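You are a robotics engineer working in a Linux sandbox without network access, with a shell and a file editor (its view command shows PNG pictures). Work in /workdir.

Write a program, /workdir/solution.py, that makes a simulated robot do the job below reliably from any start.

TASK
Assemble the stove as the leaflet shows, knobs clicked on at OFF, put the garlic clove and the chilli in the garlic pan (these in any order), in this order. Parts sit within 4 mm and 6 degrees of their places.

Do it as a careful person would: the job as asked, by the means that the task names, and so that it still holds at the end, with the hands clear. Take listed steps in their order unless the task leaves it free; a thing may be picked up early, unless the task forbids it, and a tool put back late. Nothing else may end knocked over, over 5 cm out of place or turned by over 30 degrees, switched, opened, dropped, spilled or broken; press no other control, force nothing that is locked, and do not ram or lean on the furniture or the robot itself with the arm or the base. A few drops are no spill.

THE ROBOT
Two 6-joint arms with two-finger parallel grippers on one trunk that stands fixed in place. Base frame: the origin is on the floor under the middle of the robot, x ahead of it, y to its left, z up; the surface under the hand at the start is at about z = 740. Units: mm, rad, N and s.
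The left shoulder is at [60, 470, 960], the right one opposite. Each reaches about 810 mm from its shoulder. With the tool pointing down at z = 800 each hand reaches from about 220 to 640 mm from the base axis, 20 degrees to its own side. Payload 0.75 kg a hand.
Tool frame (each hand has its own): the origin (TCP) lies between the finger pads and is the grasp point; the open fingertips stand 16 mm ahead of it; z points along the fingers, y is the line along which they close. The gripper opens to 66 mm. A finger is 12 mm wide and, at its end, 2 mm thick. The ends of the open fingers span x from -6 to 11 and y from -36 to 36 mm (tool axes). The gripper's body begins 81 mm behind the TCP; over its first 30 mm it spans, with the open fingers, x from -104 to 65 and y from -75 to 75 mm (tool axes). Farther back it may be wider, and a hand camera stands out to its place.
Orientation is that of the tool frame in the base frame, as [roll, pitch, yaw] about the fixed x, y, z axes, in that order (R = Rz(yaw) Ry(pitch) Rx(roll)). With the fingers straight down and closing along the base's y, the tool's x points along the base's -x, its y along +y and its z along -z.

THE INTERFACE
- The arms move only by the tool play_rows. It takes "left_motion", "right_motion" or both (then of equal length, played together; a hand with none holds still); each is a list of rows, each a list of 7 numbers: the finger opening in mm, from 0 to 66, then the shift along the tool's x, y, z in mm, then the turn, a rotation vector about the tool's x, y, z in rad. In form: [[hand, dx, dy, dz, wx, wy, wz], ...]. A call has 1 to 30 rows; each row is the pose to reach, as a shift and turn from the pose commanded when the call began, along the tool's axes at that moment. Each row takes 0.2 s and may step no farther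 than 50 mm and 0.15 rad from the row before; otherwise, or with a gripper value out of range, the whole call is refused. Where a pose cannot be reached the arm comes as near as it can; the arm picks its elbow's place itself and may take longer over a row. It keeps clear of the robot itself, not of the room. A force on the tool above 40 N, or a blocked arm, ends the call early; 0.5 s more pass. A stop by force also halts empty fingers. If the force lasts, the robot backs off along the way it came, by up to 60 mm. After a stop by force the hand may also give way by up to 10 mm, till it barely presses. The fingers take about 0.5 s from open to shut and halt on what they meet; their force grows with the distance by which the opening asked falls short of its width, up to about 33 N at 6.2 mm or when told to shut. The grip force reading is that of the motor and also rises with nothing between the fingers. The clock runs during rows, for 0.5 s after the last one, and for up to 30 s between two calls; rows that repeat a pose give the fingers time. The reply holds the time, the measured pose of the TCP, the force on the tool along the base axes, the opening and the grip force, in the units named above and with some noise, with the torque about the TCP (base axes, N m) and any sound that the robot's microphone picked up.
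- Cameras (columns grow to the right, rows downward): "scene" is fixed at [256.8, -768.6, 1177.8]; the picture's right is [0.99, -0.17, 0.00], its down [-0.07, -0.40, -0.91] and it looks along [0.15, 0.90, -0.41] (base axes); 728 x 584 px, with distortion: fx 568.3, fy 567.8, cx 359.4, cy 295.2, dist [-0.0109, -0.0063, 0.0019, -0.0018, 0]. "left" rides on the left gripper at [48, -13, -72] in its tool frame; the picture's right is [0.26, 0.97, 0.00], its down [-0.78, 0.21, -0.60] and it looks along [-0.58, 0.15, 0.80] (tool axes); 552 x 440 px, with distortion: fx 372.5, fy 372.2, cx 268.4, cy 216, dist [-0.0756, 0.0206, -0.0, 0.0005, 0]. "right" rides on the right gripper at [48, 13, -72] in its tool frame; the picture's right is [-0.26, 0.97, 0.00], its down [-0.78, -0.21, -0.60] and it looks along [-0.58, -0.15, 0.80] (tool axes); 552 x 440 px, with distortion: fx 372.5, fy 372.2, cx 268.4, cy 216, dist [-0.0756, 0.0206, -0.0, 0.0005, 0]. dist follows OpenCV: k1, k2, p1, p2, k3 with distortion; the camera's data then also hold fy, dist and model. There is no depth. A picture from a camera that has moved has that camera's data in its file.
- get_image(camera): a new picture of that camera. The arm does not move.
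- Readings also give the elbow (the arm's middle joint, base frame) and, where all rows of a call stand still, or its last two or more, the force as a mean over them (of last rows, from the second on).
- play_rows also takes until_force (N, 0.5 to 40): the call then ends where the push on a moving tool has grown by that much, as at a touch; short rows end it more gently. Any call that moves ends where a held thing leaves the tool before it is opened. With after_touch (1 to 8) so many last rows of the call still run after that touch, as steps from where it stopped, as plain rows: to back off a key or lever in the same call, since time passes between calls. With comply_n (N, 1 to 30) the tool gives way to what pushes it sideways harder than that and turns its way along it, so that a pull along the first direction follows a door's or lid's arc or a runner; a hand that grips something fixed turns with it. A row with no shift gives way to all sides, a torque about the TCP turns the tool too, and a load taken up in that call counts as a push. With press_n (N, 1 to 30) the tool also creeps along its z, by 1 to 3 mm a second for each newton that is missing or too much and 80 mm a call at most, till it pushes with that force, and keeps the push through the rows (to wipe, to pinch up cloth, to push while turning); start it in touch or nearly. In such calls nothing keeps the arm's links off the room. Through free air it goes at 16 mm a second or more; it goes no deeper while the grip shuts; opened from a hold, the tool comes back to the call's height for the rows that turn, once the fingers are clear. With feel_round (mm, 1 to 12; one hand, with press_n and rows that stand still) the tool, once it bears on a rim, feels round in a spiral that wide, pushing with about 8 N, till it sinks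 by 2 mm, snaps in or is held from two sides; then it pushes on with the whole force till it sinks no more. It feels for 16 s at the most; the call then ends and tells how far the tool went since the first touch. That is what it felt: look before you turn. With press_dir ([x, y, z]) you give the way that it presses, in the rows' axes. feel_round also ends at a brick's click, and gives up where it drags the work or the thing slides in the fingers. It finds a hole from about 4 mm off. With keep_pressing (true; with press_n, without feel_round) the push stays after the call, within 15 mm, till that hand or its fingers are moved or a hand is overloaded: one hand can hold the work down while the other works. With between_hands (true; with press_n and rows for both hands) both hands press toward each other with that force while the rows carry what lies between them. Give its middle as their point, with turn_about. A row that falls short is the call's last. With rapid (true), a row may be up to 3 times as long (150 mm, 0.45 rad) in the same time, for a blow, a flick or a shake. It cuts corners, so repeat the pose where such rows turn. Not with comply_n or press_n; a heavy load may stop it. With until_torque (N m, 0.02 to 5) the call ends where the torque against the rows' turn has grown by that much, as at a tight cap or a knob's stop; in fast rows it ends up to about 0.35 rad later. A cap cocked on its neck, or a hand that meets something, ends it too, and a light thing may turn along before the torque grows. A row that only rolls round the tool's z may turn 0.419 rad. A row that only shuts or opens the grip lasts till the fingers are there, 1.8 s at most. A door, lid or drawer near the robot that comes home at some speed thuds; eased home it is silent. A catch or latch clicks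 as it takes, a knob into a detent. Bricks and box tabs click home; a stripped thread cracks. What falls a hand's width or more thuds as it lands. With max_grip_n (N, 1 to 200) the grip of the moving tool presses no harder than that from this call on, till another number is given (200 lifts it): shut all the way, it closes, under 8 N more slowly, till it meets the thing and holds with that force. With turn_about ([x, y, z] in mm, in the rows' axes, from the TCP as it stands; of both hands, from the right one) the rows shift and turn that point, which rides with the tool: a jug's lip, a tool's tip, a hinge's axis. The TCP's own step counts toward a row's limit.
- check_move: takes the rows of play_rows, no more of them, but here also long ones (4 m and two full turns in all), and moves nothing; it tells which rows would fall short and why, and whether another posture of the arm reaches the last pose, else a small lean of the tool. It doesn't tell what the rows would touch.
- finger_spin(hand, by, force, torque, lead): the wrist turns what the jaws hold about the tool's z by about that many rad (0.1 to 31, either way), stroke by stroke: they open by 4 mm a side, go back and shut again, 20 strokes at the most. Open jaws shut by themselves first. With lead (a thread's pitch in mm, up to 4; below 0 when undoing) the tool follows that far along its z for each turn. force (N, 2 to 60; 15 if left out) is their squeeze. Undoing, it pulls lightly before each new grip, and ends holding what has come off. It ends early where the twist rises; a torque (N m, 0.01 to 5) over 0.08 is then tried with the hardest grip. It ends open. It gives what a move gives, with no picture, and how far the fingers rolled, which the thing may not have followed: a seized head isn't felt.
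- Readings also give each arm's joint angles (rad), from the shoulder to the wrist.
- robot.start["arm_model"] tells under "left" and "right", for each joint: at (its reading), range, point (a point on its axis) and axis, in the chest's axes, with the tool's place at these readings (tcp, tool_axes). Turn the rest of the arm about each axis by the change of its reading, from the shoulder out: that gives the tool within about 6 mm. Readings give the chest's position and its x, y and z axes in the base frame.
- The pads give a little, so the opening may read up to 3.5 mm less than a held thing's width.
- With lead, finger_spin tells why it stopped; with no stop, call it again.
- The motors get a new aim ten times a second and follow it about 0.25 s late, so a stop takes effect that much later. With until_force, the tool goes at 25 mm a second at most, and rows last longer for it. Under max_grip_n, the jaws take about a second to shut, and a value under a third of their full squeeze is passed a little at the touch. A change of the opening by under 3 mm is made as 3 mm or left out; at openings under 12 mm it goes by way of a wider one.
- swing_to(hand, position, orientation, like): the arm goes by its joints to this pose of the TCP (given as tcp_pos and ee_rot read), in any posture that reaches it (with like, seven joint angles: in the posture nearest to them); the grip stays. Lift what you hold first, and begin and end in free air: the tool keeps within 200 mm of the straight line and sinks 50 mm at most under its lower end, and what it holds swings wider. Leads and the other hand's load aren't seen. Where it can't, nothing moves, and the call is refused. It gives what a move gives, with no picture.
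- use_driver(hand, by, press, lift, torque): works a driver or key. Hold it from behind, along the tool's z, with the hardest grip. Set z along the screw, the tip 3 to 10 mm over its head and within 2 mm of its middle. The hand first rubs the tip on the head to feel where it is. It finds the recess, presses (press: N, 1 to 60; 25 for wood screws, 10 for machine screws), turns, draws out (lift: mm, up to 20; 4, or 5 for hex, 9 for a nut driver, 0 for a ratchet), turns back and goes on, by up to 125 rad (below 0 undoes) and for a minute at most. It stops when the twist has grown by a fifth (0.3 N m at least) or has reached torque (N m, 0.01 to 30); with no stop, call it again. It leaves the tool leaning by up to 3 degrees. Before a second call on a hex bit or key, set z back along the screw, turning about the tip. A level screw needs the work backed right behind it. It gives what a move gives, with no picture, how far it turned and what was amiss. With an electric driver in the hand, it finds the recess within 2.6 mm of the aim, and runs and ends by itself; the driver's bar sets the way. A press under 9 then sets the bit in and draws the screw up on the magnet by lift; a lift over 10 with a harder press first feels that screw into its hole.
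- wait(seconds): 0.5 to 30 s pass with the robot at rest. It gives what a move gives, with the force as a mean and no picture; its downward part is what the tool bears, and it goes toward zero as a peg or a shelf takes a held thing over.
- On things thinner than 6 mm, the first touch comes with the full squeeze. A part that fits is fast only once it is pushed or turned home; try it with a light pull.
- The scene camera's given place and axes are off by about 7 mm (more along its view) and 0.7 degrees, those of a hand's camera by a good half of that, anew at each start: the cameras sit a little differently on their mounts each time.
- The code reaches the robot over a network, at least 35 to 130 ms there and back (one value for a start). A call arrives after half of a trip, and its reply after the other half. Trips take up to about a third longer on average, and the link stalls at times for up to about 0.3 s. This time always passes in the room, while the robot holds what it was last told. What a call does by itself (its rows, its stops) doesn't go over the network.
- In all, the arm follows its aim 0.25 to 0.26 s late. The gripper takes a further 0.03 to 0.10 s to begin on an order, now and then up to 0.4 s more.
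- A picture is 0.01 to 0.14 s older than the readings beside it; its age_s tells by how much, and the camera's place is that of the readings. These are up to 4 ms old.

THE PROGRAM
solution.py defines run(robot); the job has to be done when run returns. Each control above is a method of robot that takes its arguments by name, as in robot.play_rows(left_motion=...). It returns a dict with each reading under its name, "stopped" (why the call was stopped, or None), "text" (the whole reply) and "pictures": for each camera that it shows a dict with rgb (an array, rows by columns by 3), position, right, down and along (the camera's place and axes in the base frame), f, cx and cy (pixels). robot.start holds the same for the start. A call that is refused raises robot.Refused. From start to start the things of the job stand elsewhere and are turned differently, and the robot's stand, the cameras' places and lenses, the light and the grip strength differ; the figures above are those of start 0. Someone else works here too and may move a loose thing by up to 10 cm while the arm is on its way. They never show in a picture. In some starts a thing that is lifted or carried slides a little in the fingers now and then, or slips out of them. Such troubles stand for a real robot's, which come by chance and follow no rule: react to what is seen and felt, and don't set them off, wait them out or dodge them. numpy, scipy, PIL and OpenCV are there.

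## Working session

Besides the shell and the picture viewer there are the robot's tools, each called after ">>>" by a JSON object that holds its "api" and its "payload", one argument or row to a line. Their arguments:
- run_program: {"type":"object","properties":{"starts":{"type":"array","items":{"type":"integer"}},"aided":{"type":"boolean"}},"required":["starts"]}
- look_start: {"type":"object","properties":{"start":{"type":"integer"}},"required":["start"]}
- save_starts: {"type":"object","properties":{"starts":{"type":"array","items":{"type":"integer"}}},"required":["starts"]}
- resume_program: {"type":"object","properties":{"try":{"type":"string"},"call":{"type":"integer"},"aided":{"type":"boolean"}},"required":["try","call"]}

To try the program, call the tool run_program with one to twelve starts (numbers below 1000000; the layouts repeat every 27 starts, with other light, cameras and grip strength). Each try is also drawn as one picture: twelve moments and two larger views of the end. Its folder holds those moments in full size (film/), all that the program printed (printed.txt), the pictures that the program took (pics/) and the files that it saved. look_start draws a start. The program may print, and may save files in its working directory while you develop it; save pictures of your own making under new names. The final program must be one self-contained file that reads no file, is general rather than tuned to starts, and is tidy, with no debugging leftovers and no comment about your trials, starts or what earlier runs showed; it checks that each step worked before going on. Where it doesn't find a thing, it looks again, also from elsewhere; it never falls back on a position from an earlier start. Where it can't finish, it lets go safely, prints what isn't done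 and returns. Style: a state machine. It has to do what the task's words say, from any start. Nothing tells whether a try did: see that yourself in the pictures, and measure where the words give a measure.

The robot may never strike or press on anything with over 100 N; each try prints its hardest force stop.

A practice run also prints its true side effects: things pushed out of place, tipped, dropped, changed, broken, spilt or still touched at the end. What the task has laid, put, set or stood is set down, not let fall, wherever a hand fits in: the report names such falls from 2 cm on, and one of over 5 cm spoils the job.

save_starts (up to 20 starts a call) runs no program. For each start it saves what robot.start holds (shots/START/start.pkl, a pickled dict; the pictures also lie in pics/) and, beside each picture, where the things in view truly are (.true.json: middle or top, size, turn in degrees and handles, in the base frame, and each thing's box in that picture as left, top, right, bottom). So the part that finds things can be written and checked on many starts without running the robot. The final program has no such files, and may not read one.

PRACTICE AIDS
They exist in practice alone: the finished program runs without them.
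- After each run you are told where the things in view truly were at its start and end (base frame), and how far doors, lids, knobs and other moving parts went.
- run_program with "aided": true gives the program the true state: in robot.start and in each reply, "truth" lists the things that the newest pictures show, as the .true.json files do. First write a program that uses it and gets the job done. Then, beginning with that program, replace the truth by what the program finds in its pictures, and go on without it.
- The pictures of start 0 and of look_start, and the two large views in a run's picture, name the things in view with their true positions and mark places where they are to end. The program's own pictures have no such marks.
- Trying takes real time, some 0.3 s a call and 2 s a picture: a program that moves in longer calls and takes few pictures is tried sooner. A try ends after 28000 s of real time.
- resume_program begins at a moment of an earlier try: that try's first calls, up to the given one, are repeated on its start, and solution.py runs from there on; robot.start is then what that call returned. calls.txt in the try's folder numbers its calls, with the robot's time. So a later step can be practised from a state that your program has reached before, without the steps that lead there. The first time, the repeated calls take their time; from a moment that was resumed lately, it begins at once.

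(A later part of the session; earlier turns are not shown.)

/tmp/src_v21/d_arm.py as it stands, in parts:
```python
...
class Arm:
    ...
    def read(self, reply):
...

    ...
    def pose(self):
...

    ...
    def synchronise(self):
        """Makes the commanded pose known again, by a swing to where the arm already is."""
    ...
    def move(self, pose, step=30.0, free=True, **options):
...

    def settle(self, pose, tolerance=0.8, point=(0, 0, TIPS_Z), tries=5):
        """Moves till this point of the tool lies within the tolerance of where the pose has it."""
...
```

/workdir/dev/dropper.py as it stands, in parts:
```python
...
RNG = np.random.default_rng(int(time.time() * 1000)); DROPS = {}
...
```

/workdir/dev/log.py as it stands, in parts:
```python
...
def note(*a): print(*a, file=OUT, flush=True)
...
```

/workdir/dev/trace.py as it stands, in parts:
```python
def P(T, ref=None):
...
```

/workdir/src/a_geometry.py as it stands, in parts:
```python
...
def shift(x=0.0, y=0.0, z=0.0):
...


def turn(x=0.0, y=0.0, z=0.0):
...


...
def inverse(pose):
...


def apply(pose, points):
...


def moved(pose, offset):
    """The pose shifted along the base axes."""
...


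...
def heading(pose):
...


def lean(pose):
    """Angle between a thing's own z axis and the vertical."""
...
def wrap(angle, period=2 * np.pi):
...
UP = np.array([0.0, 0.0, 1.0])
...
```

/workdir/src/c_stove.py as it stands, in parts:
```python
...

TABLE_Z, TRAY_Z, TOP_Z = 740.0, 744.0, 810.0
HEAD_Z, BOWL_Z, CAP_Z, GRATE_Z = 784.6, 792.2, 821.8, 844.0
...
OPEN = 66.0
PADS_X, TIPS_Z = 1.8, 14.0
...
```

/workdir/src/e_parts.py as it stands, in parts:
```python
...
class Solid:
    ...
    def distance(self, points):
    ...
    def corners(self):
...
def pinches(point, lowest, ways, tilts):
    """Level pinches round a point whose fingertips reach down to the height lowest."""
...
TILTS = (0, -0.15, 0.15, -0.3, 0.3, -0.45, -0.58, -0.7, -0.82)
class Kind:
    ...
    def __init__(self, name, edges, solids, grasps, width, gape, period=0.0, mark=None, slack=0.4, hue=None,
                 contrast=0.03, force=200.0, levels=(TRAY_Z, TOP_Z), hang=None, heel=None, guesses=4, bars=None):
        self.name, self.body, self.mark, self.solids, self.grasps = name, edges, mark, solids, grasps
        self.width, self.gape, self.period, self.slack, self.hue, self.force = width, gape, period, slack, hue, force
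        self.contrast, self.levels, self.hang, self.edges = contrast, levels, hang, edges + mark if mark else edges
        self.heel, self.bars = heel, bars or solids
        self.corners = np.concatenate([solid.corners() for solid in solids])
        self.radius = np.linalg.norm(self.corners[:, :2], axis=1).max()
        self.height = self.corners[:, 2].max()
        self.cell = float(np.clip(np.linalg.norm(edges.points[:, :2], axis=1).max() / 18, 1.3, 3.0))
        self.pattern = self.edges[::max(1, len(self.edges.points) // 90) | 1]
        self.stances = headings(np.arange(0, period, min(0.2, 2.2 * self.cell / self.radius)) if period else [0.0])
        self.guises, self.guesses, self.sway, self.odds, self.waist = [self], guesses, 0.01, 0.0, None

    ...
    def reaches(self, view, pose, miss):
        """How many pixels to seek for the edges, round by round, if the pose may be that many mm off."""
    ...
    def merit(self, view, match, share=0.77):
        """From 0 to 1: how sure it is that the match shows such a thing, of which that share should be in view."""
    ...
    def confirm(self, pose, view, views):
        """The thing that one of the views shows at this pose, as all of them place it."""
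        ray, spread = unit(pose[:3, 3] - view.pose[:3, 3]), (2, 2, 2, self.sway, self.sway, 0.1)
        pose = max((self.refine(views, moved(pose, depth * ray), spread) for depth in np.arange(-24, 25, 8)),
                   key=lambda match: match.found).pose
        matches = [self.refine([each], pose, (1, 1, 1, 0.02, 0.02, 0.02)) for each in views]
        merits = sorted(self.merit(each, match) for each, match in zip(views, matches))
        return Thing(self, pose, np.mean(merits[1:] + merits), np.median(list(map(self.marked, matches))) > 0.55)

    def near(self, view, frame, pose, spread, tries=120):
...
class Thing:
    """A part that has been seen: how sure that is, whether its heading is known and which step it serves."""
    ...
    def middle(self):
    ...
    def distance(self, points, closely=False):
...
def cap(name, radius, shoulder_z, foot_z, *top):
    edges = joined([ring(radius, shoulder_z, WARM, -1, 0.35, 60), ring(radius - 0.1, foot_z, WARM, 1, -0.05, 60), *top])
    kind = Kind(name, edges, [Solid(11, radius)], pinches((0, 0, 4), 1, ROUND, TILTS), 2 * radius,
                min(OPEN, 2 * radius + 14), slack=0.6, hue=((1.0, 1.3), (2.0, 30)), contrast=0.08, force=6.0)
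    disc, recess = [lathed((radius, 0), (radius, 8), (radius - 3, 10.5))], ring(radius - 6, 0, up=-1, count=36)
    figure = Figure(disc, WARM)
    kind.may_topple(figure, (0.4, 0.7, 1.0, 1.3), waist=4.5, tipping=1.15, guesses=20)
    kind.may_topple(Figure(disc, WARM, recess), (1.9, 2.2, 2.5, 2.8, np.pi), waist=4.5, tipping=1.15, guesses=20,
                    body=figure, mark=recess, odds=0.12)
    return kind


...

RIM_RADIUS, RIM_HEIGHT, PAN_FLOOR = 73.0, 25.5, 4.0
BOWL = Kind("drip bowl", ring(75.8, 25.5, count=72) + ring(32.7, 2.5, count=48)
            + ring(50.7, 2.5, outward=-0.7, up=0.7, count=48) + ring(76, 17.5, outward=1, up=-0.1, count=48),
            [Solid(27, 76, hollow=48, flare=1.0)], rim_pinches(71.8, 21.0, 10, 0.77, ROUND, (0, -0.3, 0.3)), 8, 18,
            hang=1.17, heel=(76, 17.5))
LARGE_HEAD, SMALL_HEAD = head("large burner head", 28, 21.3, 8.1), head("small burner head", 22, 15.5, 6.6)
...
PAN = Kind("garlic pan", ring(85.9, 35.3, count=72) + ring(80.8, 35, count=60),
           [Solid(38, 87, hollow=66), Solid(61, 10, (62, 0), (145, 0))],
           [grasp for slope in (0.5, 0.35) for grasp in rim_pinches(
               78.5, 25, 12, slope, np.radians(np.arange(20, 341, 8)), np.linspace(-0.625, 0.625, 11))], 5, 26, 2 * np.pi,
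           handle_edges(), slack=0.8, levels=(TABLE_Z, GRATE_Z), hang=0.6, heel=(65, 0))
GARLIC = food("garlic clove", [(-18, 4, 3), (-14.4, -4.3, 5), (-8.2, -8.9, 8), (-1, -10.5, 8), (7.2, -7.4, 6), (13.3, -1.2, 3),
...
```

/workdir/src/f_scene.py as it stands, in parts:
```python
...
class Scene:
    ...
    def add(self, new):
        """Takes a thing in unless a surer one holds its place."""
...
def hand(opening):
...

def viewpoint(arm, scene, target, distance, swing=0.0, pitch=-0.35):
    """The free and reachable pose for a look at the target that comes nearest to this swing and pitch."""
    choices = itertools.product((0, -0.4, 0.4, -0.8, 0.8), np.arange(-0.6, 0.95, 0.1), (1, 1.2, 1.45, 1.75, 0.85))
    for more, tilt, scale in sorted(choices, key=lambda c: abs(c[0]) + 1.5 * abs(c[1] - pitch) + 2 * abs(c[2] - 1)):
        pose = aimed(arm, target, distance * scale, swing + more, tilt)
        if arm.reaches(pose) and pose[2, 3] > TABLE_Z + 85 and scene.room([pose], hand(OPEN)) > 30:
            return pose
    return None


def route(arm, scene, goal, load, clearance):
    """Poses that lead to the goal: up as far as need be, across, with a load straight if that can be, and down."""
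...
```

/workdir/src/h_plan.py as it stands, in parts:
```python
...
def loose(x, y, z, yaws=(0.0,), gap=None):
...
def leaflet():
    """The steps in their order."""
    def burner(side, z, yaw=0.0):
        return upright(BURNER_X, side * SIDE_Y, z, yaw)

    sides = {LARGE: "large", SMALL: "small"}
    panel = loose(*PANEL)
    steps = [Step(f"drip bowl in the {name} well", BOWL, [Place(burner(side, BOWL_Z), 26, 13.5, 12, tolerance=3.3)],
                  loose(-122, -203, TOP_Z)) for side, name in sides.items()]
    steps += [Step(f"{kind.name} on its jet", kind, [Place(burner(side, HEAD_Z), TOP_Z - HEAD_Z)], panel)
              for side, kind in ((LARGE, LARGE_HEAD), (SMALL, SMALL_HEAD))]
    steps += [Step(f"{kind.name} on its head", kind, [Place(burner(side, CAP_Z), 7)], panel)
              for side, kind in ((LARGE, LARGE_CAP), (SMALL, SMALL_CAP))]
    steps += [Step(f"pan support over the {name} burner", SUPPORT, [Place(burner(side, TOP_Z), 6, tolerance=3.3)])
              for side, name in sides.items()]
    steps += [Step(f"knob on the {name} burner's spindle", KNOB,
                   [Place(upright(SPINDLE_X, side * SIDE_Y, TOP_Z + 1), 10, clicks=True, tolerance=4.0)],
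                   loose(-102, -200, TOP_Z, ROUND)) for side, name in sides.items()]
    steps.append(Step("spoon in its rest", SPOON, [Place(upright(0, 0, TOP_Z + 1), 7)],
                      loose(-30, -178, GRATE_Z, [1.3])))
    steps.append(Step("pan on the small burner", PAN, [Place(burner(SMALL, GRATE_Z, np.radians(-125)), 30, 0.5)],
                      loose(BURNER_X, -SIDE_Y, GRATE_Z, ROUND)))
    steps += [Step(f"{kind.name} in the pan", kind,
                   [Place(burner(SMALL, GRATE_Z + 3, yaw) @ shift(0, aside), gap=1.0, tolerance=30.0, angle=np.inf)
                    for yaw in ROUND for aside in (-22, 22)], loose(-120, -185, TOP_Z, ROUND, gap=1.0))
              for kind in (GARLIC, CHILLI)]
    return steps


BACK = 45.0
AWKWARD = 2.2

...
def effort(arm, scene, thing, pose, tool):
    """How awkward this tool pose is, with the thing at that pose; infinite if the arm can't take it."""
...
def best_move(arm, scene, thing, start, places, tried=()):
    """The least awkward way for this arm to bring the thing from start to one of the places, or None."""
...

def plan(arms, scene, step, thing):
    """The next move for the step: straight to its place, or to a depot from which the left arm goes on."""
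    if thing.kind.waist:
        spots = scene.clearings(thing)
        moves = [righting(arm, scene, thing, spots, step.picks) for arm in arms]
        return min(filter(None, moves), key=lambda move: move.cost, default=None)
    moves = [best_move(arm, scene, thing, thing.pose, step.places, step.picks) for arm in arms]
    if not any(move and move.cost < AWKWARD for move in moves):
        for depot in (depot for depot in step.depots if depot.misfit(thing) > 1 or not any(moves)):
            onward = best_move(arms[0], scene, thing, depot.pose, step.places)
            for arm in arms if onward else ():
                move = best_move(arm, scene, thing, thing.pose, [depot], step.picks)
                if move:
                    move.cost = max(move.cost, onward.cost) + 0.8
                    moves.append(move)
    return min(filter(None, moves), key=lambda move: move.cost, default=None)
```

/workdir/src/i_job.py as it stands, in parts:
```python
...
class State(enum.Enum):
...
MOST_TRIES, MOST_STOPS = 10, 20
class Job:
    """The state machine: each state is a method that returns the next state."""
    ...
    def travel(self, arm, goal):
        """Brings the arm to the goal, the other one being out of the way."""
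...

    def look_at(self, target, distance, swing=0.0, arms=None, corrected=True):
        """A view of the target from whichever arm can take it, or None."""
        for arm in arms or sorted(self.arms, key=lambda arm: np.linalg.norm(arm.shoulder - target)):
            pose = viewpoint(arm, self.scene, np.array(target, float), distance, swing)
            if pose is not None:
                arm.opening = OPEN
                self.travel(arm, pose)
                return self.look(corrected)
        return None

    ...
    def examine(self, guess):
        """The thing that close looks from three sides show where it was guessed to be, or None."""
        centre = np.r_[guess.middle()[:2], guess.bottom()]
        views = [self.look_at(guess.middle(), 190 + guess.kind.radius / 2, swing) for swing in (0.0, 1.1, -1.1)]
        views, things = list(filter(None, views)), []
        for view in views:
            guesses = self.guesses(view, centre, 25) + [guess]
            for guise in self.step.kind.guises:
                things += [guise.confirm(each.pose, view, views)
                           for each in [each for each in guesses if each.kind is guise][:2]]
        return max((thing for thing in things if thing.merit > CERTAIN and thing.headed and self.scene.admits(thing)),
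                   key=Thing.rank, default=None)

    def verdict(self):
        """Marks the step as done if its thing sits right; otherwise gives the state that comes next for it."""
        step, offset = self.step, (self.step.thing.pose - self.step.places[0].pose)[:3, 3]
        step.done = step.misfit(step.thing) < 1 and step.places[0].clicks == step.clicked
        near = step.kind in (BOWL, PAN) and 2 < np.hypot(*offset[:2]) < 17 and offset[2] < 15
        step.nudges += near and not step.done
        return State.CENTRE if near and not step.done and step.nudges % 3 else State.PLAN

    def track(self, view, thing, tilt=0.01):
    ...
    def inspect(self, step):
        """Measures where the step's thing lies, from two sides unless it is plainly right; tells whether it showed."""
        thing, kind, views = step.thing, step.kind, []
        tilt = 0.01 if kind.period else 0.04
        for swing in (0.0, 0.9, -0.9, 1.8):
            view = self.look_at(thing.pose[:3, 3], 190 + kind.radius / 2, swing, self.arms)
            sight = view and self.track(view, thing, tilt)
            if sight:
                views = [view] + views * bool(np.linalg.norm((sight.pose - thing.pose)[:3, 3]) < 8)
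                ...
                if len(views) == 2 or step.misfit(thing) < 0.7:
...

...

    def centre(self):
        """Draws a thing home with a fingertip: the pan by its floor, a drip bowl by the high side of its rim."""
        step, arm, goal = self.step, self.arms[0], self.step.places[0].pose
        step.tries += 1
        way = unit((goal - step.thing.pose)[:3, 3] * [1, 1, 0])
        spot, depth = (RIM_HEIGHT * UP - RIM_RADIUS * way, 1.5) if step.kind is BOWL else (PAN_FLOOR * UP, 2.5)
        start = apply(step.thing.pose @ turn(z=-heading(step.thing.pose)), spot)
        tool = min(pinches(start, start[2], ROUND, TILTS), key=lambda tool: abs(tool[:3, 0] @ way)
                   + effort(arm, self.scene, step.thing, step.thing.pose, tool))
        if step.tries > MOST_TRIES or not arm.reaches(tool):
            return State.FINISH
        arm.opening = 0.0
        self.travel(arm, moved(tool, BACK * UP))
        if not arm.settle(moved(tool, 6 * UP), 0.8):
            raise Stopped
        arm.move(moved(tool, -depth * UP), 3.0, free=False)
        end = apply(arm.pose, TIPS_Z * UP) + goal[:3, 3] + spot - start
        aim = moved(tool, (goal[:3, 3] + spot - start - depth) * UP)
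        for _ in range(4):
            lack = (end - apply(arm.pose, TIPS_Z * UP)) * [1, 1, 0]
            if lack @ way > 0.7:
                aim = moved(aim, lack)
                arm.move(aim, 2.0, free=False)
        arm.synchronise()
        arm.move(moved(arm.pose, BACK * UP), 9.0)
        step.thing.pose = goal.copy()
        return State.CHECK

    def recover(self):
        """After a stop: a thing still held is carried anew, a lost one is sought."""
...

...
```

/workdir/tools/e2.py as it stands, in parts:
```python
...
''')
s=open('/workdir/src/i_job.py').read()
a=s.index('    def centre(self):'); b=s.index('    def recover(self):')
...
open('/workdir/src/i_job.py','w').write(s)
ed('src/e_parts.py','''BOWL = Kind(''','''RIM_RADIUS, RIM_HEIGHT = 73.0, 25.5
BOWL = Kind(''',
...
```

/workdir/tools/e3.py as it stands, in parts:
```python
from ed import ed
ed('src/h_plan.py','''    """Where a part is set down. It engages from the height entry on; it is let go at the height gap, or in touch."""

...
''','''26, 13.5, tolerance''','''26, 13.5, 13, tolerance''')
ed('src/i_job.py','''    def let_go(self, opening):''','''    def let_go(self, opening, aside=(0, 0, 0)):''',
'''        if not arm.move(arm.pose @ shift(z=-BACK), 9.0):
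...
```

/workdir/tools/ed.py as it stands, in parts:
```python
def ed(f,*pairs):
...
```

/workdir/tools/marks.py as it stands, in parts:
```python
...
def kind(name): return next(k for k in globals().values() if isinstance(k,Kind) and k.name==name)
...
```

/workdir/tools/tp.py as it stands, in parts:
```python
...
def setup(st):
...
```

```bash
cd /workdir/tools && python - <<'EOF'
from ed import ed
s = open('/workdir/src/i_job.py').read()
a = s.index('    def centre(self):'); b = s.index('    def recover(self):')
s = s[:a] + '''    def centre(self):
        """Pushes a drip bowl or the pan home with the pad of an open finger."""
        step, arm = self.step, self.arms[0]
        step.tries += 1
        push = best_push(arm, self.scene, step.thing, step.places[0].pose)
        if push is None or step.tries > MOST_TRIES:
            return State.PLAN
        start, end, way = push
        arm.opening = PUSH_GAPE
        self.travel(arm, start @ shift(z=-BACK))
        if not arm.settle(start @ shift(z=-18), 1.0):
            raise Stopped
        arm.move(start, 5.0, free=False)
        extra = 0.0
        for _ in range(4):
            arm.move(moved(end, extra * way), 2.0, free=False)
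            lack = (apply(end, TIPS_Z * UP) - apply(arm.pose, TIPS_Z * UP)) @ way
            extra = min(extra + lack, 6.0)
            if lack < 0.5:
                break
        arm.synchronise()
        arm.move(moved(arm.pose, -4 * way), free=False)
        arm.move(arm.pose @ shift(z=-BACK), 9.0)
        step.thing.pose = step.places[0].pose.copy()
        return State.CHECK

''' + s[b:]
open('/workdir/src/i_job.py', 'w').write(s)
ed('src/i_job.py', '''        near = step.kind in (BOWL, PAN) and 2 < np.hypot(*offset[:2]) < 17 and offset[2] < 15
        step.nudges += near and not step.done
        return State.CENTRE if near and not step.done and step.nudges % 3 else State.PLAN
''', '''        near = step.kind.rim and np.hypot(*offset[:2]) < 17 and offset[2] < 15 and not step.done
        step.nudges += bool(near)
        return State.CENTRE if near and step.nudges % 4 else State.PLAN
''', '''view = self.look_at(thing.pose[:3, 3], 190 + kind.radius / 2, swing, self.arms)''',
'''view = self.look_at(apply(thing.pose, kind.focus), 190 + kind.radius / 2, swing, self.arms)''',
'''        views = [self.look_at(guess.middle(), 190 + guess.kind.radius / 2, swing) for swing in (0.0, 1.1, -1.1)]
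''', '''        target = apply(guess.pose, guess.kind.focus)
        views = [self.look_at(target, 190 + guess.kind.radius / 2, swing, exposed=True) for swing in (0.0, 1.1, -1.1)]
''', '''    def look_at(self, target, distance, swing=0.0, arms=None, corrected=True):''', '''    def look_at(self, target, distance, swing=0.0, arms=None, corrected=True, exposed=False):''',
'''np.array(target, float), distance, swing)''', '''np.array(target, float), distance, swing, exposed=exposed)''')
ed('src/f_scene.py', '''def viewpoint(arm, scene, target, distance, swing=0.0, pitch=-0.35):
    """The free and reachable pose for a look at the target that comes nearest to this swing and pitch."""
''', '''def viewpoint(arm, scene, target, distance, swing=0.0, pitch=-0.35, exposed=False):
    """The free and reachable pose for a look at the target that comes nearest to this swing and pitch.

    If the target is to be exposed, nothing known may stand in the line of sight.
    """
''', '''        if arm.reaches(pose) and pose[2, 3] > TABLE_Z + 85 and scene.room([pose], hand(OPEN)) > 30:
            return pose
''', '''        if arm.reaches(pose) and pose[2, 3] > TABLE_Z + 85 and scene.room([pose], hand(OPEN)) > 30:
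            sight = np.linspace(target, (pose @ arm.calibration.mount)[:3, 3], 30)
            room = scene.distance(sight, closely=True)
            if not exposed or room[4:].min() > min(room[0], 14) - 2:
                return pose
''')
ed('src/h_plan.py', '''def plan(arms, scene, step, thing):''', '''def best_push(arm, scene, thing, goal):
    """The first and the last tool pose and the direction of a push toward the goal, on the rim or the handle; or None."""
    twist = wrap(heading(thing.pose) - heading(goal)) * (thing.kind is PAN)
    bearing = np.arctan2(*apply(inverse(goal), thing.pose[:3, 3])[1::-1])
    touches = [(apply(turn(z=way), thing.kind.rim), way) for way in bearing + np.array([0, -0.4, 0.4])
               if thing.kind is not PAN or abs(wrap(way)) > 0.3]
    if abs(twist) > 0.055:
        touches = [(HANDLE_SIDE * [1, np.sign(twist), 1], np.sign(twist) * np.pi / 2)] * (abs(twist) < 0.4)
    unturned = thing.pose if thing.kind is PAN else thing.pose @ turn(z=heading(goal) - heading(thing.pose))
    for spot, way in touches:
        outward, pushes = turn(z=way)[:3, 0], []
        for grasp in pinches(spot - outward * PUSH_GAPE / 2, spot[2] - 4, (way - np.pi / 2, way + np.pi / 2), TILTS):
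            start = moved(goal @ grasp, apply(unturned, spot + 4 * outward) - apply(goal, spot))
            pushes.append((effort(arm, scene, thing, thing.pose, start), start, goal @ grasp))
        cost, start, end = min(pushes, key=lambda push: push[0])
        if cost < np.inf:
            return start, end, -goal[:3, :3] @ outward
    return None


def plan(arms, scene, step, thing):''', 'BACK = 45.0\n', 'BACK, PUSH_GAPE = 45.0, 34.0\n')
ed('src/e_parts.py', '''RIM_RADIUS, RIM_HEIGHT, PAN_FLOOR = 73.0, 25.5, 4.0
''', '''HANDLE_SIDE = np.array([125.0, 8.4, 43.0])

''', 'hang=1.17, heel=(76, 17.5))', 'hang=1.17, heel=(76, 17.5), rim=(76, 0, 25))', 'hang=0.6, heel=(65, 0))', 'hang=0.6, heel=(65, 0), rim=(86, 0, 30))',
'heel=None, guesses=4, bars=None):', 'heel=None, rim=None, guesses=4, bars=None):', 'self.heel, self.bars = heel, bars or solids', 'self.heel, self.rim, self.bars = heel, rim, bars or solids',
'''        self.height = self.corners[:, 2].max()
''', '''        self.height = self.corners[:, 2].max()
        self.focus = (self.corners.min(0) + self.corners.max(0)) / 2
''', '''        merits = sorted(self.merit(each, match) for each, match in zip(views, matches))
        return Thing(self, pose, np.mean(merits[1:] + merits), np.median(list(map(self.marked, matches))) > 0.55)
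''', '''        merits = sorted(self.merit(each, match, 0.55) for each, match in zip(views, matches))
        return Thing(self, pose, np.mean(merits[1:] + merits), np.median(list(map(self.marked, matches))) > 0.55)
''', '''(0.4, 0.7, 1.0, 1.3), waist=4.5, tipping=1.15, guesses=20)''', '''(0.4, 0.7, 1.0), waist=4.5, tipping=1.15, guesses=20, odds=-0.15)''',
'''(1.9, 2.2, 2.5, 2.8, np.pi)''', '''(2.2, 2.5, 2.8, np.pi)''',
'''        return Thing(self, pose, np.mean(''', '''        plausible = min(abs(lean(stance) - lean(pose)) for stance in self.stances) < 0.3
        return Thing(self, pose, plausible * np.mean(''')
EOF
cat tp.py
```

```text
from rl import *
from lay import truth
import time
KN={k.name:k for k in (BOWL,LARGE_HEAD,SMALL_HEAD,LARGE_CAP,SMALL_CAP,KNOB,SPOON,GARLIC,CHILLI,SUPPORT)}; KN['pan']=PAN
def setup(st):
    t=truth(st); b=t['table stove body'][0]; S=upright(b[0],b[1],0,np.radians(b[3]+90)); scene=Scene(); scene.to_base=S
    arms=[Arm(Fake(st),s) for s in ('left','right')]
    for a in arms: a.calibration.origin=inverse(S); a.calibration.adopt(a.calibration.errors)
    for k,l in t.items():
        if k in KN:
            K=KN[k]
            for p in l: scene.things.append(Thing(K,inverse(S)@upright(p[0],p[1],752 if K is SPOON else 740.5 if K is PAN else 744,np.radians(p[3]+(90 if K in (KNOB,SPOON) else 0)))))
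    return arms,scene
if __name__=='__main__':
  for st in eval(sys.argv[1]):
    arms,scene=setup(st); out=[]; t0=time.time()
    for step in [leaflet()[k] for k in (eval(sys.argv[2]) if len(sys.argv)>2 else range(14))]:
        c=[t for t in scene.things if t.kind is step.kind and (t.step is None or t.kind in (GARLIC,CHILLI))]
        if not c: out.append('-'); continue
        step.thing=t=min(c,key=lambda t:getattr(plan(arms,scene,step,t),'cost',99)) if len(c)>1 else c[0]; t.step=step; s=''
        for i in range(3):
            m=plan(arms,scene,step,t)
            if not m: s+='XXX'; t.pose=step.places[0].pose; break
            s+='%s%.1f/%d'%(m.arm.side[0].upper(),m.cost,np.degrees(lean(t.pose@m.grasp@DOWN))); t.pose=m.goal
            if m.place in step.places: break
        out.append(s)
    print(st,'%.0fs'%(time.time()-t0),' '.join(out),flush=True)
```

```bash
cd /workdir/tools && cat > t72.py <<'EOF'
from tp import *
for st in (0, 4, 7, 9, 15, 18, 20, 23, 25):
    arms, scene = setup(st); out = []
    for kind, depots in ((BOWL, [(-122, -203), (-60, -205), (-40, -200), (-92, -140), (35, -130)]), (SMALL_HEAD, [(-102, -195), (-60, -200)])):
        t = max((t for t in scene.things if t.kind is kind), key=lambda t: t.pose[0, 3]); step = [s for s in leaflet() if s.kind is kind][0]
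        for d in depots:
            dep = loose(*d, TOP_Z)[0]; m = best_move(arms[1], scene, t, t.pose, [dep]); o = best_move(arms[0], scene, t, dep.pose, step.places)
            out.append('%s/%s' % (m and '%.1f' % m.cost, o and '%.1f' % o.cost))
        out.append('|')
    print(st, scene.to_base[:2, 3], ' '.join(out), flush=True)
EOF
OMP_NUM_THREADS=1 python t72.py
```

```text
0 [429. 287.] 3.2/2.4 3.1/2.5 3.1/2.5 3.2/2.5 3.4/2.5 | 1.8/0.5 1.8/0.5 |
4 [463. 279.] 3.2/2.5 3.1/2.5 3.1/2.5 3.2/2.5 3.4/2.5 | 1.9/0.5 1.9/0.5 |
7 [411. 294.] 3.2/2.4 3.2/2.5 3.2/2.5 3.2/2.5 3.3/2.5 | 1.7/0.5 1.7/0.5 |
9 [443. 282.] 3.1/2.4 3.1/2.5 3.2/2.5 3.2/2.5 3.4/2.5 | 1.9/0.5 1.9/0.5 |
15 [460. 276.] 3.2/2.5 3.1/2.5 3.2/2.5 3.2/2.5 3.4/2.5 | 1.7/0.5 1.8/0.5 |
18 [373. 140.] 3.1/2.5 3.1/2.5 3.1/2.5 3.1/2.5 3.2/2.5 | 0.7/0.9 0.7/1.0 |
20 [404. 174.] 3.1/2.5 3.1/2.5 3.1/2.5 3.2/2.5 3.2/2.5 | 0.7/0.7 0.7/0.7 |
23 [437. 345.] 3.2/2.4 3.2/2.5 3.3/2.5 3.4/2.5 4.3/2.5 | 2.1/0.5 2.3/0.5 |
25 [417. 206.] 3.2/2.5 3.1/2.5 3.1/2.5 3.1/2.5 3.2/2.5 | 1.4/0.6 1.4/0.6 |
```

```bash
cd /workdir/tools && python - <<'EOF'
from ed import ed
ed('src/h_plan.py', 'loose(-122, -203, TOP_Z))', 'loose(-42, -202, FRAME_Z))')
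ed('src/c_stove.py', 'TABLE_Z, TRAY_Z, TOP_Z = 740.0, 744.0, 810.0', 'TABLE_Z, TRAY_Z, TOP_Z, FRAME_Z = 740.0, 744.0, 810.0, 814.0')
open('/workdir/dev/offset.py', 'w').write('''RNG = np.random.default_rng(int(time.time() * 1000)); OFF = set()
_set_down = Job.set_down
def set_down(self):
    if self.step.kind.rim and self.move.place.exact and self.step not in OFF:
        OFF.add(self.step); a = RNG.uniform(0, 6.28); d = RNG.uniform(4, 11)
        self.move.goal = moved(self.move.goal, (d * np.cos(a), d * np.sin(a), 0)) @ turn(z=RNG.uniform(-0.15, 0.15)); note("OFFSET", P(self.move.goal))
    return _set_down(self)
Job.set_down = set_down
''')
EOF
cd /workdir && sed -i 's/^STEPS = .*/STEPS = [0, 1, 7, 11]/' dev/part.py && ./build.sh trace part offset
```

```text
2048 solution.py
```

>>> {"api": "run_program", "payload": {
  "starts": [17,19,23],
  "aided": true
}}

```text
start 17: the program ran to its end; ended at 583 s after 254 calls; force stops 0; side effects: none; picture: runs/024_start17/film.png
truly, at the start (base frame, mm): table stove body middle [442.0, 302.0, 780.0], turned -89.0 degrees; drip bowl middle [633.0, -95.0, 757.0], turned -93.0 degrees; large burner head middle [339.0, -35.0, 766.0], turned -93.0 degrees; large burner cap middle [432.0, -202.0, 749.0], turned -93.0 degrees; pan support middle [607.0, 684.0, 761.0], turned -92.0 degrees; drip bowl middle [461.0, -86.0, 757.0], turned -93.0 degrees; small burner head middle [667.0, -217.0, 766.0], turned -93.0 degrees; small burner cap middle [334.0, -115.0, 749.0], turned -93.0 degrees; pan support middle [399.0, 693.0, 761.0], turned -92.0 degrees; stirring spoon middle [574.0, -275.0, 757.0], turned -93.0 degrees; garlic pan middle [705.0, 242.0, 770.0], turned -91.0 degrees; stove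 knob middle [331.0, -190.0, 756.0], turned -68.0 degrees; stove knob middle [327.0, -255.0, 756.0], turned -133.0 degrees; garlic clove middle [502.0, -208.0, 753.0], turned -23.0 degrees; pan top [706.0, 306.0, 744.0], turned -91.0 degrees; chilli middle [588.0, -211.0, 752.0], turned 2.0 degrees
truly, at the end (base frame, mm): table stove body middle [442.0, 302.0, 780.0], turned -89.0 degrees; drip bowl middle [482.0, 171.0, 805.0], turned -88.0 degrees; large burner head middle [339.0, -35.0, 766.0], turned -93.0 degrees; large burner cap middle [432.0, -202.0, 749.0], turned -93.0 degrees; pan support middle [607.0, 684.0, 761.0], turned -92.0 degrees; drip bowl middle [477.0, 433.0, 805.0], turned -38.0 degrees; small burner head middle [667.0, -217.0, 766.0], turned -93.0 degrees; small burner cap middle [334.0, -115.0, 749.0], turned -93.0 degrees; pan support middle [479.0, 174.0, 827.0], turned -179.0 degrees; stirring spoon middle [574.0, -275.0, 757.0], turned -93.0 degrees; garlic pan middle [463.0, 114.0, 874.0], turned -119.0 degrees; stove knob middle [331.0, -190.0, 756.0], turned -68.0 degrees; stove knob middle [327.0, -255.0, 756.0], turned -133.0 degrees; garlic clove middle [502.0, -208.0, 753.0], turned -23.0 degrees; chilli middle [588.0, -211.0, 752.0], turned 2.0 degrees; dishcloth middle [414.0, -503.0, 753.0], its own corners [[555.0, -470.0, 741.0], [494.0, -615.0, 741.0], [298.0, -498.0, 741.0], [350.0, -342.0, 741.0]], 41% lying open
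CRASH  line 1401, in best_push
    touches = [(HANDLE_SIDE * [1, np.sign(twist), 1], np.sign(twist) * np.pi / 2)] * (abs(twist) < 0.4)
              ~~~~~~~~~~~~~~~~~~~~~~~~~~~~~~~~~~~~~~~~~~~~~~~~~~~~~~~~~~~~~~~~~~~~~^~~~~~~~~~~~~~~~~~~~
TypeError: can't multiply sequence by non-int of type 'numpy.bool'

start 19: the program ran to its end; ended at 676 s after 297 calls; force stops 0; side effects: none; picture: runs/024_start19/film.png
truly, at the start (base frame, mm): table stove body middle [432.0, 283.0, 780.0], turned -89.0 degrees; drip bowl middle [628.0, -93.0, 757.0], turned -94.0 degrees; large burner head middle [335.0, -29.0, 766.0], turned -94.0 degrees; large burner cap middle [426.0, -198.0, 749.0], turned -94.0 degrees; pan support middle [597.0, 675.0, 761.0], turned -95.0 degrees; drip bowl middle [457.0, -82.0, 757.0], turned -94.0 degrees; small burner head middle [661.0, -216.0, 766.0], turned -94.0 degrees; small burner cap middle [330.0, -109.0, 749.0], turned -94.0 degrees; pan support middle [390.0, 692.0, 761.0], turned -95.0 degrees; stirring spoon middle [567.0, -273.0, 757.0], turned -94.0 degrees; garlic pan middle [709.0, 250.0, 770.0], turned -94.0 degrees; stove knob middle [325.0, -184.0, 756.0], turned -69.0 degrees; stove knob middle [321.0, -249.0, 756.0], turned -134.0 degrees; garlic clove middle [496.0, -205.0, 753.0], turned -24.0 degrees; pan top [713.0, 314.0, 744.0], turned -94.0 degrees; chilli middle [582.0, -209.0, 752.0], turned 1.0 degrees
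truly, at the end (base frame, mm): table stove body middle [432.0, 283.0, 780.0], turned -89.0 degrees; drip bowl middle [473.0, 153.0, 805.0], turned -69.0 degrees; large burner head middle [335.0, -29.0, 766.0], turned -94.0 degrees; large burner cap middle [426.0, -198.0, 749.0], turned -94.0 degrees; pan support middle [472.0, 153.0, 827.0], turned -179.0 degrees; drip bowl middle [466.0, 413.0, 805.0], turned -70.0 degrees; small burner head middle [660.0, -216.0, 766.0], turned -94.0 degrees; small burner cap middle [330.0, -109.0, 749.0], turned -94.0 degrees; pan support middle [390.0, 692.0, 761.0], turned -95.0 degrees; stirring spoon middle [567.0, -273.0, 757.0], turned -94.0 degrees; garlic pan middle [433.0, 100.0, 874.0], turned -126.0 degrees; stove knob middle [325.0, -184.0, 756.0], turned -69.0 degrees; stove knob middle [321.0, -249.0, 756.0], turned -134.0 degrees; garlic clove middle [496.0, -205.0, 753.0], turned -24.0 degrees; pan top [470.0, 152.0, 848.0], turned -126.0 degrees; chilli middle [582.0, -209.0, 752.0], turned 1.0 degrees
All done.

start 23: the program ran to its end; ended at 600 s after 271 calls; force stops 0; side effects: none; picture: runs/024_start23/film.png
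truly, at the start (base frame, mm): table stove body middle [437.0, 345.0, 780.0], turned -86.0 degrees; drip bowl middle [631.0, -35.0, 757.0], turned -92.0 degrees; large burner head middle [335.0, 20.0, 766.0], turned -92.0 degrees; large burner cap middle [432.0, -146.0, 749.0], turned -92.0 degrees; pan support middle [609.0, 730.0, 761.0], turned -90.0 degrees; drip bowl middle [459.0, -29.0, 757.0], turned -92.0 degrees; small burner head middle [667.0, -156.0, 766.0], turned -92.0 degrees; small burner cap middle [333.0, -60.0, 749.0], turned -92.0 degrees; pan support middle [401.0, 730.0, 761.0], turned -90.0 degrees; stirring spoon middle [575.0, -216.0, 757.0], turned -92.0 degrees; garlic pan middle [707.0, 249.0, 770.0], turned 89.0 degrees; stove knob middle [330.0, -135.0, 756.0], turned -67.0 degrees; stove knob middle [328.0, -200.0, 756.0], turned -132.0 degrees; garlic clove middle [502.0, -151.0, 753.0], turned -22.0 degrees; pan top [706.0, 185.0, 744.0], turned 89.0 degrees; chilli middle [588.0, -152.0, 752.0], turned 3.0 degrees
truly, at the end (base frame, mm): table stove body middle [437.0, 345.0, 780.0], turned -86.0 degrees; large burner head middle [335.0, 20.0, 766.0], turned -92.0 degrees; large burner cap middle [432.0, -145.0, 749.0], turned -92.0 degrees; pan support middle [482.0, 218.0, 827.0], turned -176.0 degrees; drip bowl middle [460.0, 475.0, 805.0], turned -54.0 degrees; small burner head middle [667.0, -156.0, 766.0], turned -92.0 degrees; small burner cap middle [333.0, -60.0, 749.0], turned -92.0 degrees; pan support middle [401.0, 730.0, 761.0], turned -90.0 degrees; stirring spoon middle [575.0, -216.0, 757.0], turned -92.0 degrees; garlic pan middle [444.0, 169.0, 874.0], turned -129.0 degrees; stove knob middle [330.0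, -135.0, 756.0], turned -67.0 degrees; stove knob middle [328.0, -200.0, 756.0], turned -132.0 degrees; garlic clove middle [502.0, -151.0, 753.0], turned -22.0 degrees; pan top [484.0, 219.0, 848.0], turned -129.0 degrees; chilli middle [588.0, -152.0, 752.0], turned 3.0 degrees; dishcloth middle [414.0, -453.0, 753.0], its own corners [[555.0, -420.0, 741.0], [494.0, -565.0, 741.0], [298.0, -448.0, 741.0], [350.0, -292.0, 741.0]], 41% lying open
CRASH  line 1401, in best_push
    touches = [(HANDLE_SIDE * [1, np.sign(twist), 1], np.sign(twist) * np.pi / 2)] * (abs(twist) < 0.4)
              ~~~~~~~~~~~~~~~~~~~~~~~~~~~~~~~~~~~~~~~~~~~~~~~~~~~~~~~~~~~~~~~~~~~~~^~~~~~~~~~~~~~~~~~~~
TypeError: can't multiply sequence by non-int of type 'numpy.bool'
```

```bash
cd /workdir/tools; for s in 17 19 23; do echo == $s; grep -E "OFFSET|track|CHECK|CENTRE|blocked|Error|PLAN .* try|SEEK" ../runs/024_start$s/out.txt | sed 's/ d\[[^]]*\]//; s/was ([^)]*)//; s/ from .*//; s/^ *//' | cut -c1-100 | tr '\n' ';' | sed 's/#[0-9]* t=[0-9]* PLAN/\n/g'; done
```

```text
== 17

 drip bowl in the large well try 1 right cost 3.7 tilt 47;#87 track 0.93 (12.4 -388.8 745.0|-0.0 -0.3 0)  T(12 -388 757|0 -94);
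 drip bowl in the large well try 2 left cost 2.5 tilt 44;#110 track NONE 0.41 (-42.1 -202.0 814.0|0.0 0.0 15) T(-43 -203 828|5 -79);#111 SEEK PLAN (-41.6 -202.8 816.3|-1.1 -1.1 -0);
 drip bowl in the large well try 3 left cost 2.4 tilt 43;#121 track 0.91 (-42.2 -205.3 814.3|-3.2 -2.8 -0)  T(-43 -203 828|5 -79);OFFSET (41.6 127.6 792.2|0.0 0.0 40);#145 track 0.90 (37.3 129.6 792.9|-0.4 0.3 40)  T(37 130 805|0 -39);#147 track 0.87 (37.4 129.7 793.1|-0.5 0.5 40)  T(37 130 805|0 -39);CHECK done 0.72;
 drip bowl in the small well try 1 right cost 3.6 tilt 47;#150 track 0.95 (183.3 -401.1 744.9|0.1 -0.1 0)  T(184 -400 757|0 -94);OFFSET (42.0 -137.7 792.2|0.0 0.0 7);#183 track 0.96 (37.4 -131.5 793.0|-0.6 -0.0 8)  T(38 -132 805|0 -89);#185 track 0.93 (37.3 -131.5 793.2|-0.4 -0.1 8)  T(38 -132 805|0 -89);CHECK done 0.84;#187 track 0.98 (37.4 -131.5 793.1|-0.5 -0.0 8)  T(38 -132 805|0 -89);#189 track 0.94 (37.3 -131.5 793.2|-0.5 -0.1 8)  T(38 -132 805|0 -89);
 pan support over the small burner try 1 left cost 0.7 tilt 0;#191 track 0.94 (-36.1 390.9 743.5|-0.1 0.2 86)  T(-36 392 761|0 -93);#215 track 0.82 (34.5 -129.3 809.3|-0.1 -0.2 0)  T(35 -129 827|0 -180);CHECK done 0.25;#217 track 0.83 (34.5 -129.2 809.3|-0.1 -0.2 0)  T(35 -129 827|0 -180);
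 pan on the small burner try 1 left cost 2.4 tilt 30;#219 track 1.00 (263.3 -1.0 740.2|-0.2 0.4 -92)  T(264 -1 744| -92);OFFSET (45.9 -129.0 844.0|0.0 0.0 -123);#242 track 0.95 (47.9 -133.4 844.6|0.1 0.0 -121)  T(50 -133 848| -120);#244 track NONE 0.97 (47.9 -133.4 844.6|0.1 0.0 -121) T(50 -133 848| -120);#246 track 0.99 (48.6 -133.1 844.9|0.2 0.1 -121)  T(50 -133 848| -120);CHECK FAILED CENTRE 5.01;TypeError: can't multiply sequence by non-int of type 'numpy.bool';== 19

 drip bowl in the large well try 1 right cost 3.7 tilt 47;#88 track 0.93 (16.3 -366.0 746.0|-0.1 -0.2 0)  T(19 -365 757|0 -95);
 drip bowl in the large well try 2 left cost 2.4 tilt 44;#112 track NONE 0.43 (-40.2 -202.0 814.0|0.0 0.0 15) T(-42 -203 828|5 -78);#113 SEEK PLAN (-42.0 -202.7 816.2|-1.3 -1.8 -0);
 drip bowl in the large well try 3 left cost 2.5 tilt 42;#123 track 0.69 (-42.3 -203.5 815.4|-2.8 -2.4 -0)  T(-42 -203 828|5 -78);OFFSET (45.4 129.5 792.2|0.0 0.0 7);#152 track 0.90 (37.4 129.1 793.0|0.1 0.3 7)  T(36 129 805|0 -71);#154 track 0.91 (37.5 129.4 793.2|-0.8 0.8 7)  T(36 129 805|0 -71);CHECK done 0.77;
 drip bowl in the small well try 1 right cost 3.6 tilt 44;#157 track 0.96 (186.2 -381.7 745.4|-0.2 0.1 0)  T(189 -379 757|0 -95);OFFSET (31.5 -135.3 792.2|0.0 0.0 27);#195 track 0.99 (37.7 -131.2 792.8|0.0 -0.1 27)  T(39 -131 805|0 -70);#197 track 0.95 (37.5 -130.9 793.1|0.2 -0.3 27)  T(39 -131 805|0 -70);CHECK done 0.85;#199 track 0.99 (37.8 -131.3 792.7|0.1 -0.2 27)  T(39 -131 805|0 -70);#201 track 0.93 (37.4 -130.8 793.1|0.7 0.2 27)  T(39 -131 805|0 -70);
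 pan support over the small burner try 1 left cost 0.7 tilt 0;#203 track 0.85 (175.7 387.2 744.4|0.2 -0.2 84)  T(172 389 761|0 -96);#224 track 0.93 (36.9 -131.0 809.0|0.2 0.1 -0)  T(38 -131 827|0 -180);CHECK done 0.65;#226 track 0.92 (36.5 -131.1 809.1|0.2 0.0 -0)  T(38 -131 827|0 -180);
 pan on the small burner try 1 left cost 2.2 tilt 29;#228 track 1.00 (281.2 25.0 739.6|-0.3 0.1 -95)  T(281 26 744| -95);OFFSET (30.3 -134.2 844.0|0.0 0.0 -127);#251 track NONE 0.97 (33.8 -137.5 844.0|0.0 0.0 -126) T(36 -137 848| -127);#253 track NONE 0.98 (33.8 -137.5 844.0|0.0 0.0 -126) T(36 -137 848| -127);#255 track 0.95 (34.5 -136.9 844.5|-0.3 0.0 -128)  T(36 -137 848| -127);#257 track NONE 0.94 (34.5 -136.9 844.5|-0.3 0.0 -128) T(36 -137 848| -127);CHECK FAILED CENTRE 2.47;#267 CENTRE CHECK (35.0 -130.0 844.0|0.0 0.0 -125);#279 track NONE 0.94 (35.0 -130.0 844.0|0.0 0.0 -125) T(36 -132 848| -127);#281 track NONE 0.96 (35.0 -130.0 844.0|0.0 0.0 -125) T(36 -132 848| -127);#283 track 0.98 (34.6 -131.7 844.2|-0.3 -0.1 -128)  T(36 -132 848| -127);CHECK done 0.61;#285 track 0.90 (37.3 129.0 792.9|-0.2 1.1 7)  T(36 129 805|0 -71);#287 track 0.90 (37.4 129.3 793.3|-0.7 0.7 7)  T(36 129 805|0 -71);#289 track NONE 0.91 (34.6 -131.7 844.2|-0.3 -0.1 -128) T(36 -132 848| -127);#291 track NONE 0.96 (34.6 -131.7 844.2|-0.3 -0.1 -128) T(36 -132 848| -127);#293 track 0.98 (34.4 -132.1 844.3|-0.2 -0.1 -128)  T(36 -132 848| -127);#295 track NONE 0.94 (34.4 -132.1 844.3|-0.2 -0.1 -128) T(36 -132 848| -127);== 23

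 drip bowl in the large well try 1 right cost 3.7 tilt 47;#70 track 0.96 (-6.6 -373.2 746.2|0.0 -0.5 0)  T(-4 -375 757|0 -96);
 drip bowl in the large well try 2 left cost 2.6 tilt 44;#97 track NONE 0.38 (-41.3 -201.1 814.0|0.0 0.0 0) T(-42 -203 828|6 -93);#98 SEEK PLAN (-43.1 -200.9 816.4|-1.7 -1.0 -0);
 drip bowl in the large well try 3 left cost 2.6 tilt 45;#108 track 0.85 (-43.3 -202.1 815.0|-3.6 -2.5 -0)  T(-42 -203 828|6 -93);OFFSET (30.3 131.0 792.2|0.0 0.0 37);#134 track 0.94 (33.6 128.4 792.9|0.1 0.6 37)  T(32 128 805|0 -58);CHECK done 0.64;
 drip bowl in the small well try 1 left cost 4.3 tilt 44;#136 track 0.96 (162.5 -393.4 744.7|-0.0 0.1 0)  T(167 -393 757|0 -96);OFFSET (29.0 -133.9 792.2|0.0 0.0 68);#170 track 0.96 (33.2 -130.5 793.2|-0.2 0.2 68)  T(34 -131 805|0 -27);CHECK done 0.57;#172 track 0.98 (33.3 -130.7 793.1|-0.1 -0.2 68)  T(34 -131 805|0 -27);
 pan support over the small burner try 1 left cost 0.9 tilt 0;#174 track 0.87 (202.5 370.5 742.6|0.1 0.2 86)  T(198 372 761|0 -94);#202 track 0.90 (35.9 -129.2 809.5|-0.1 -0.2 -0)  T(37 -129 827|0 -180);CHECK done 0.35;#204 track 0.86 (35.9 -129.2 809.4|-0.1 -0.2 -0)  T(37 -129 827|0 -180);
 pan on the small burner try 1 left cost 4.1 tilt 29;#206 track 0.90 (255.2 -179.3 739.5|-0.1 0.4 85)  T(257 -178 744| 85);
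 pan on the small burner try 2 left cost 2.3 tilt 29;#230 track 0.92 (34.2 -130.3 843.6|-0.2 -0.4 60)  T(35 -130 848| 58);OFFSET (35.4 -136.1 844.0|0.0 0.0 -127);#256 track NONE 0.92 (37.0 -138.2 844.0|0.0 0.0 -127) T(38 -129 848| -133);#258 track NONE 0.95 (37.0 -138.2 844.0|0.0 0.0 -127) T(38 -129 848| -133);#260 track NONE 0.94 (37.0 -138.2 844.0|0.0 0.0 -127) T(38 -129 848| -133);#263 track 0.86 (37.3 -129.9 844.1|0.0 0.2 -133)  T(38 -129 848| -133);CHECK FAILED CENTRE 1.92;TypeError: can't multiply sequence by non-int of type 'numpy.bool';
```

```bash
cd /workdir; ls; wc -l src/*.py; cat build.sh; ls runs | tail -20
```

```text
body.py
body1.py
body2.py
build.sh
dev
pics
runs
shots
solution.py
src
start0
tools
view
  146 src/a_geometry.py
  315 src/b_vision.py
   66 src/c_stove.py
  205 src/d_arm.py
  300 src/e_parts.py
  121 src/f_scene.py
   63 src/g_setup.py
  213 src/h_plan.py
  485 src/i_job.py
 1914 total
#!/bin/bash
cd /workdir; cat src/*.py > solution.py
if [ -n "$1" ]; then cat dev/log.py >> solution.py; for f in "$@"; do cat dev/$f.py >> solution.py; done; fi
python3 -c "
import os,tempfile; src=open('solution.py').read(); os.chdir(tempfile.mkdtemp()); exec(compile(src,'solution.py','exec'))" && wc -l solution.py
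019_start8
020_start13
020_start2
020_start7
021_start28
021_start38
021_start41
021_start43
021_start6
021_start8
022_start13
022_start2
022_start7
023_start11
023_start12
023_start14
023_start16
024_start17
024_start19
024_start23
```

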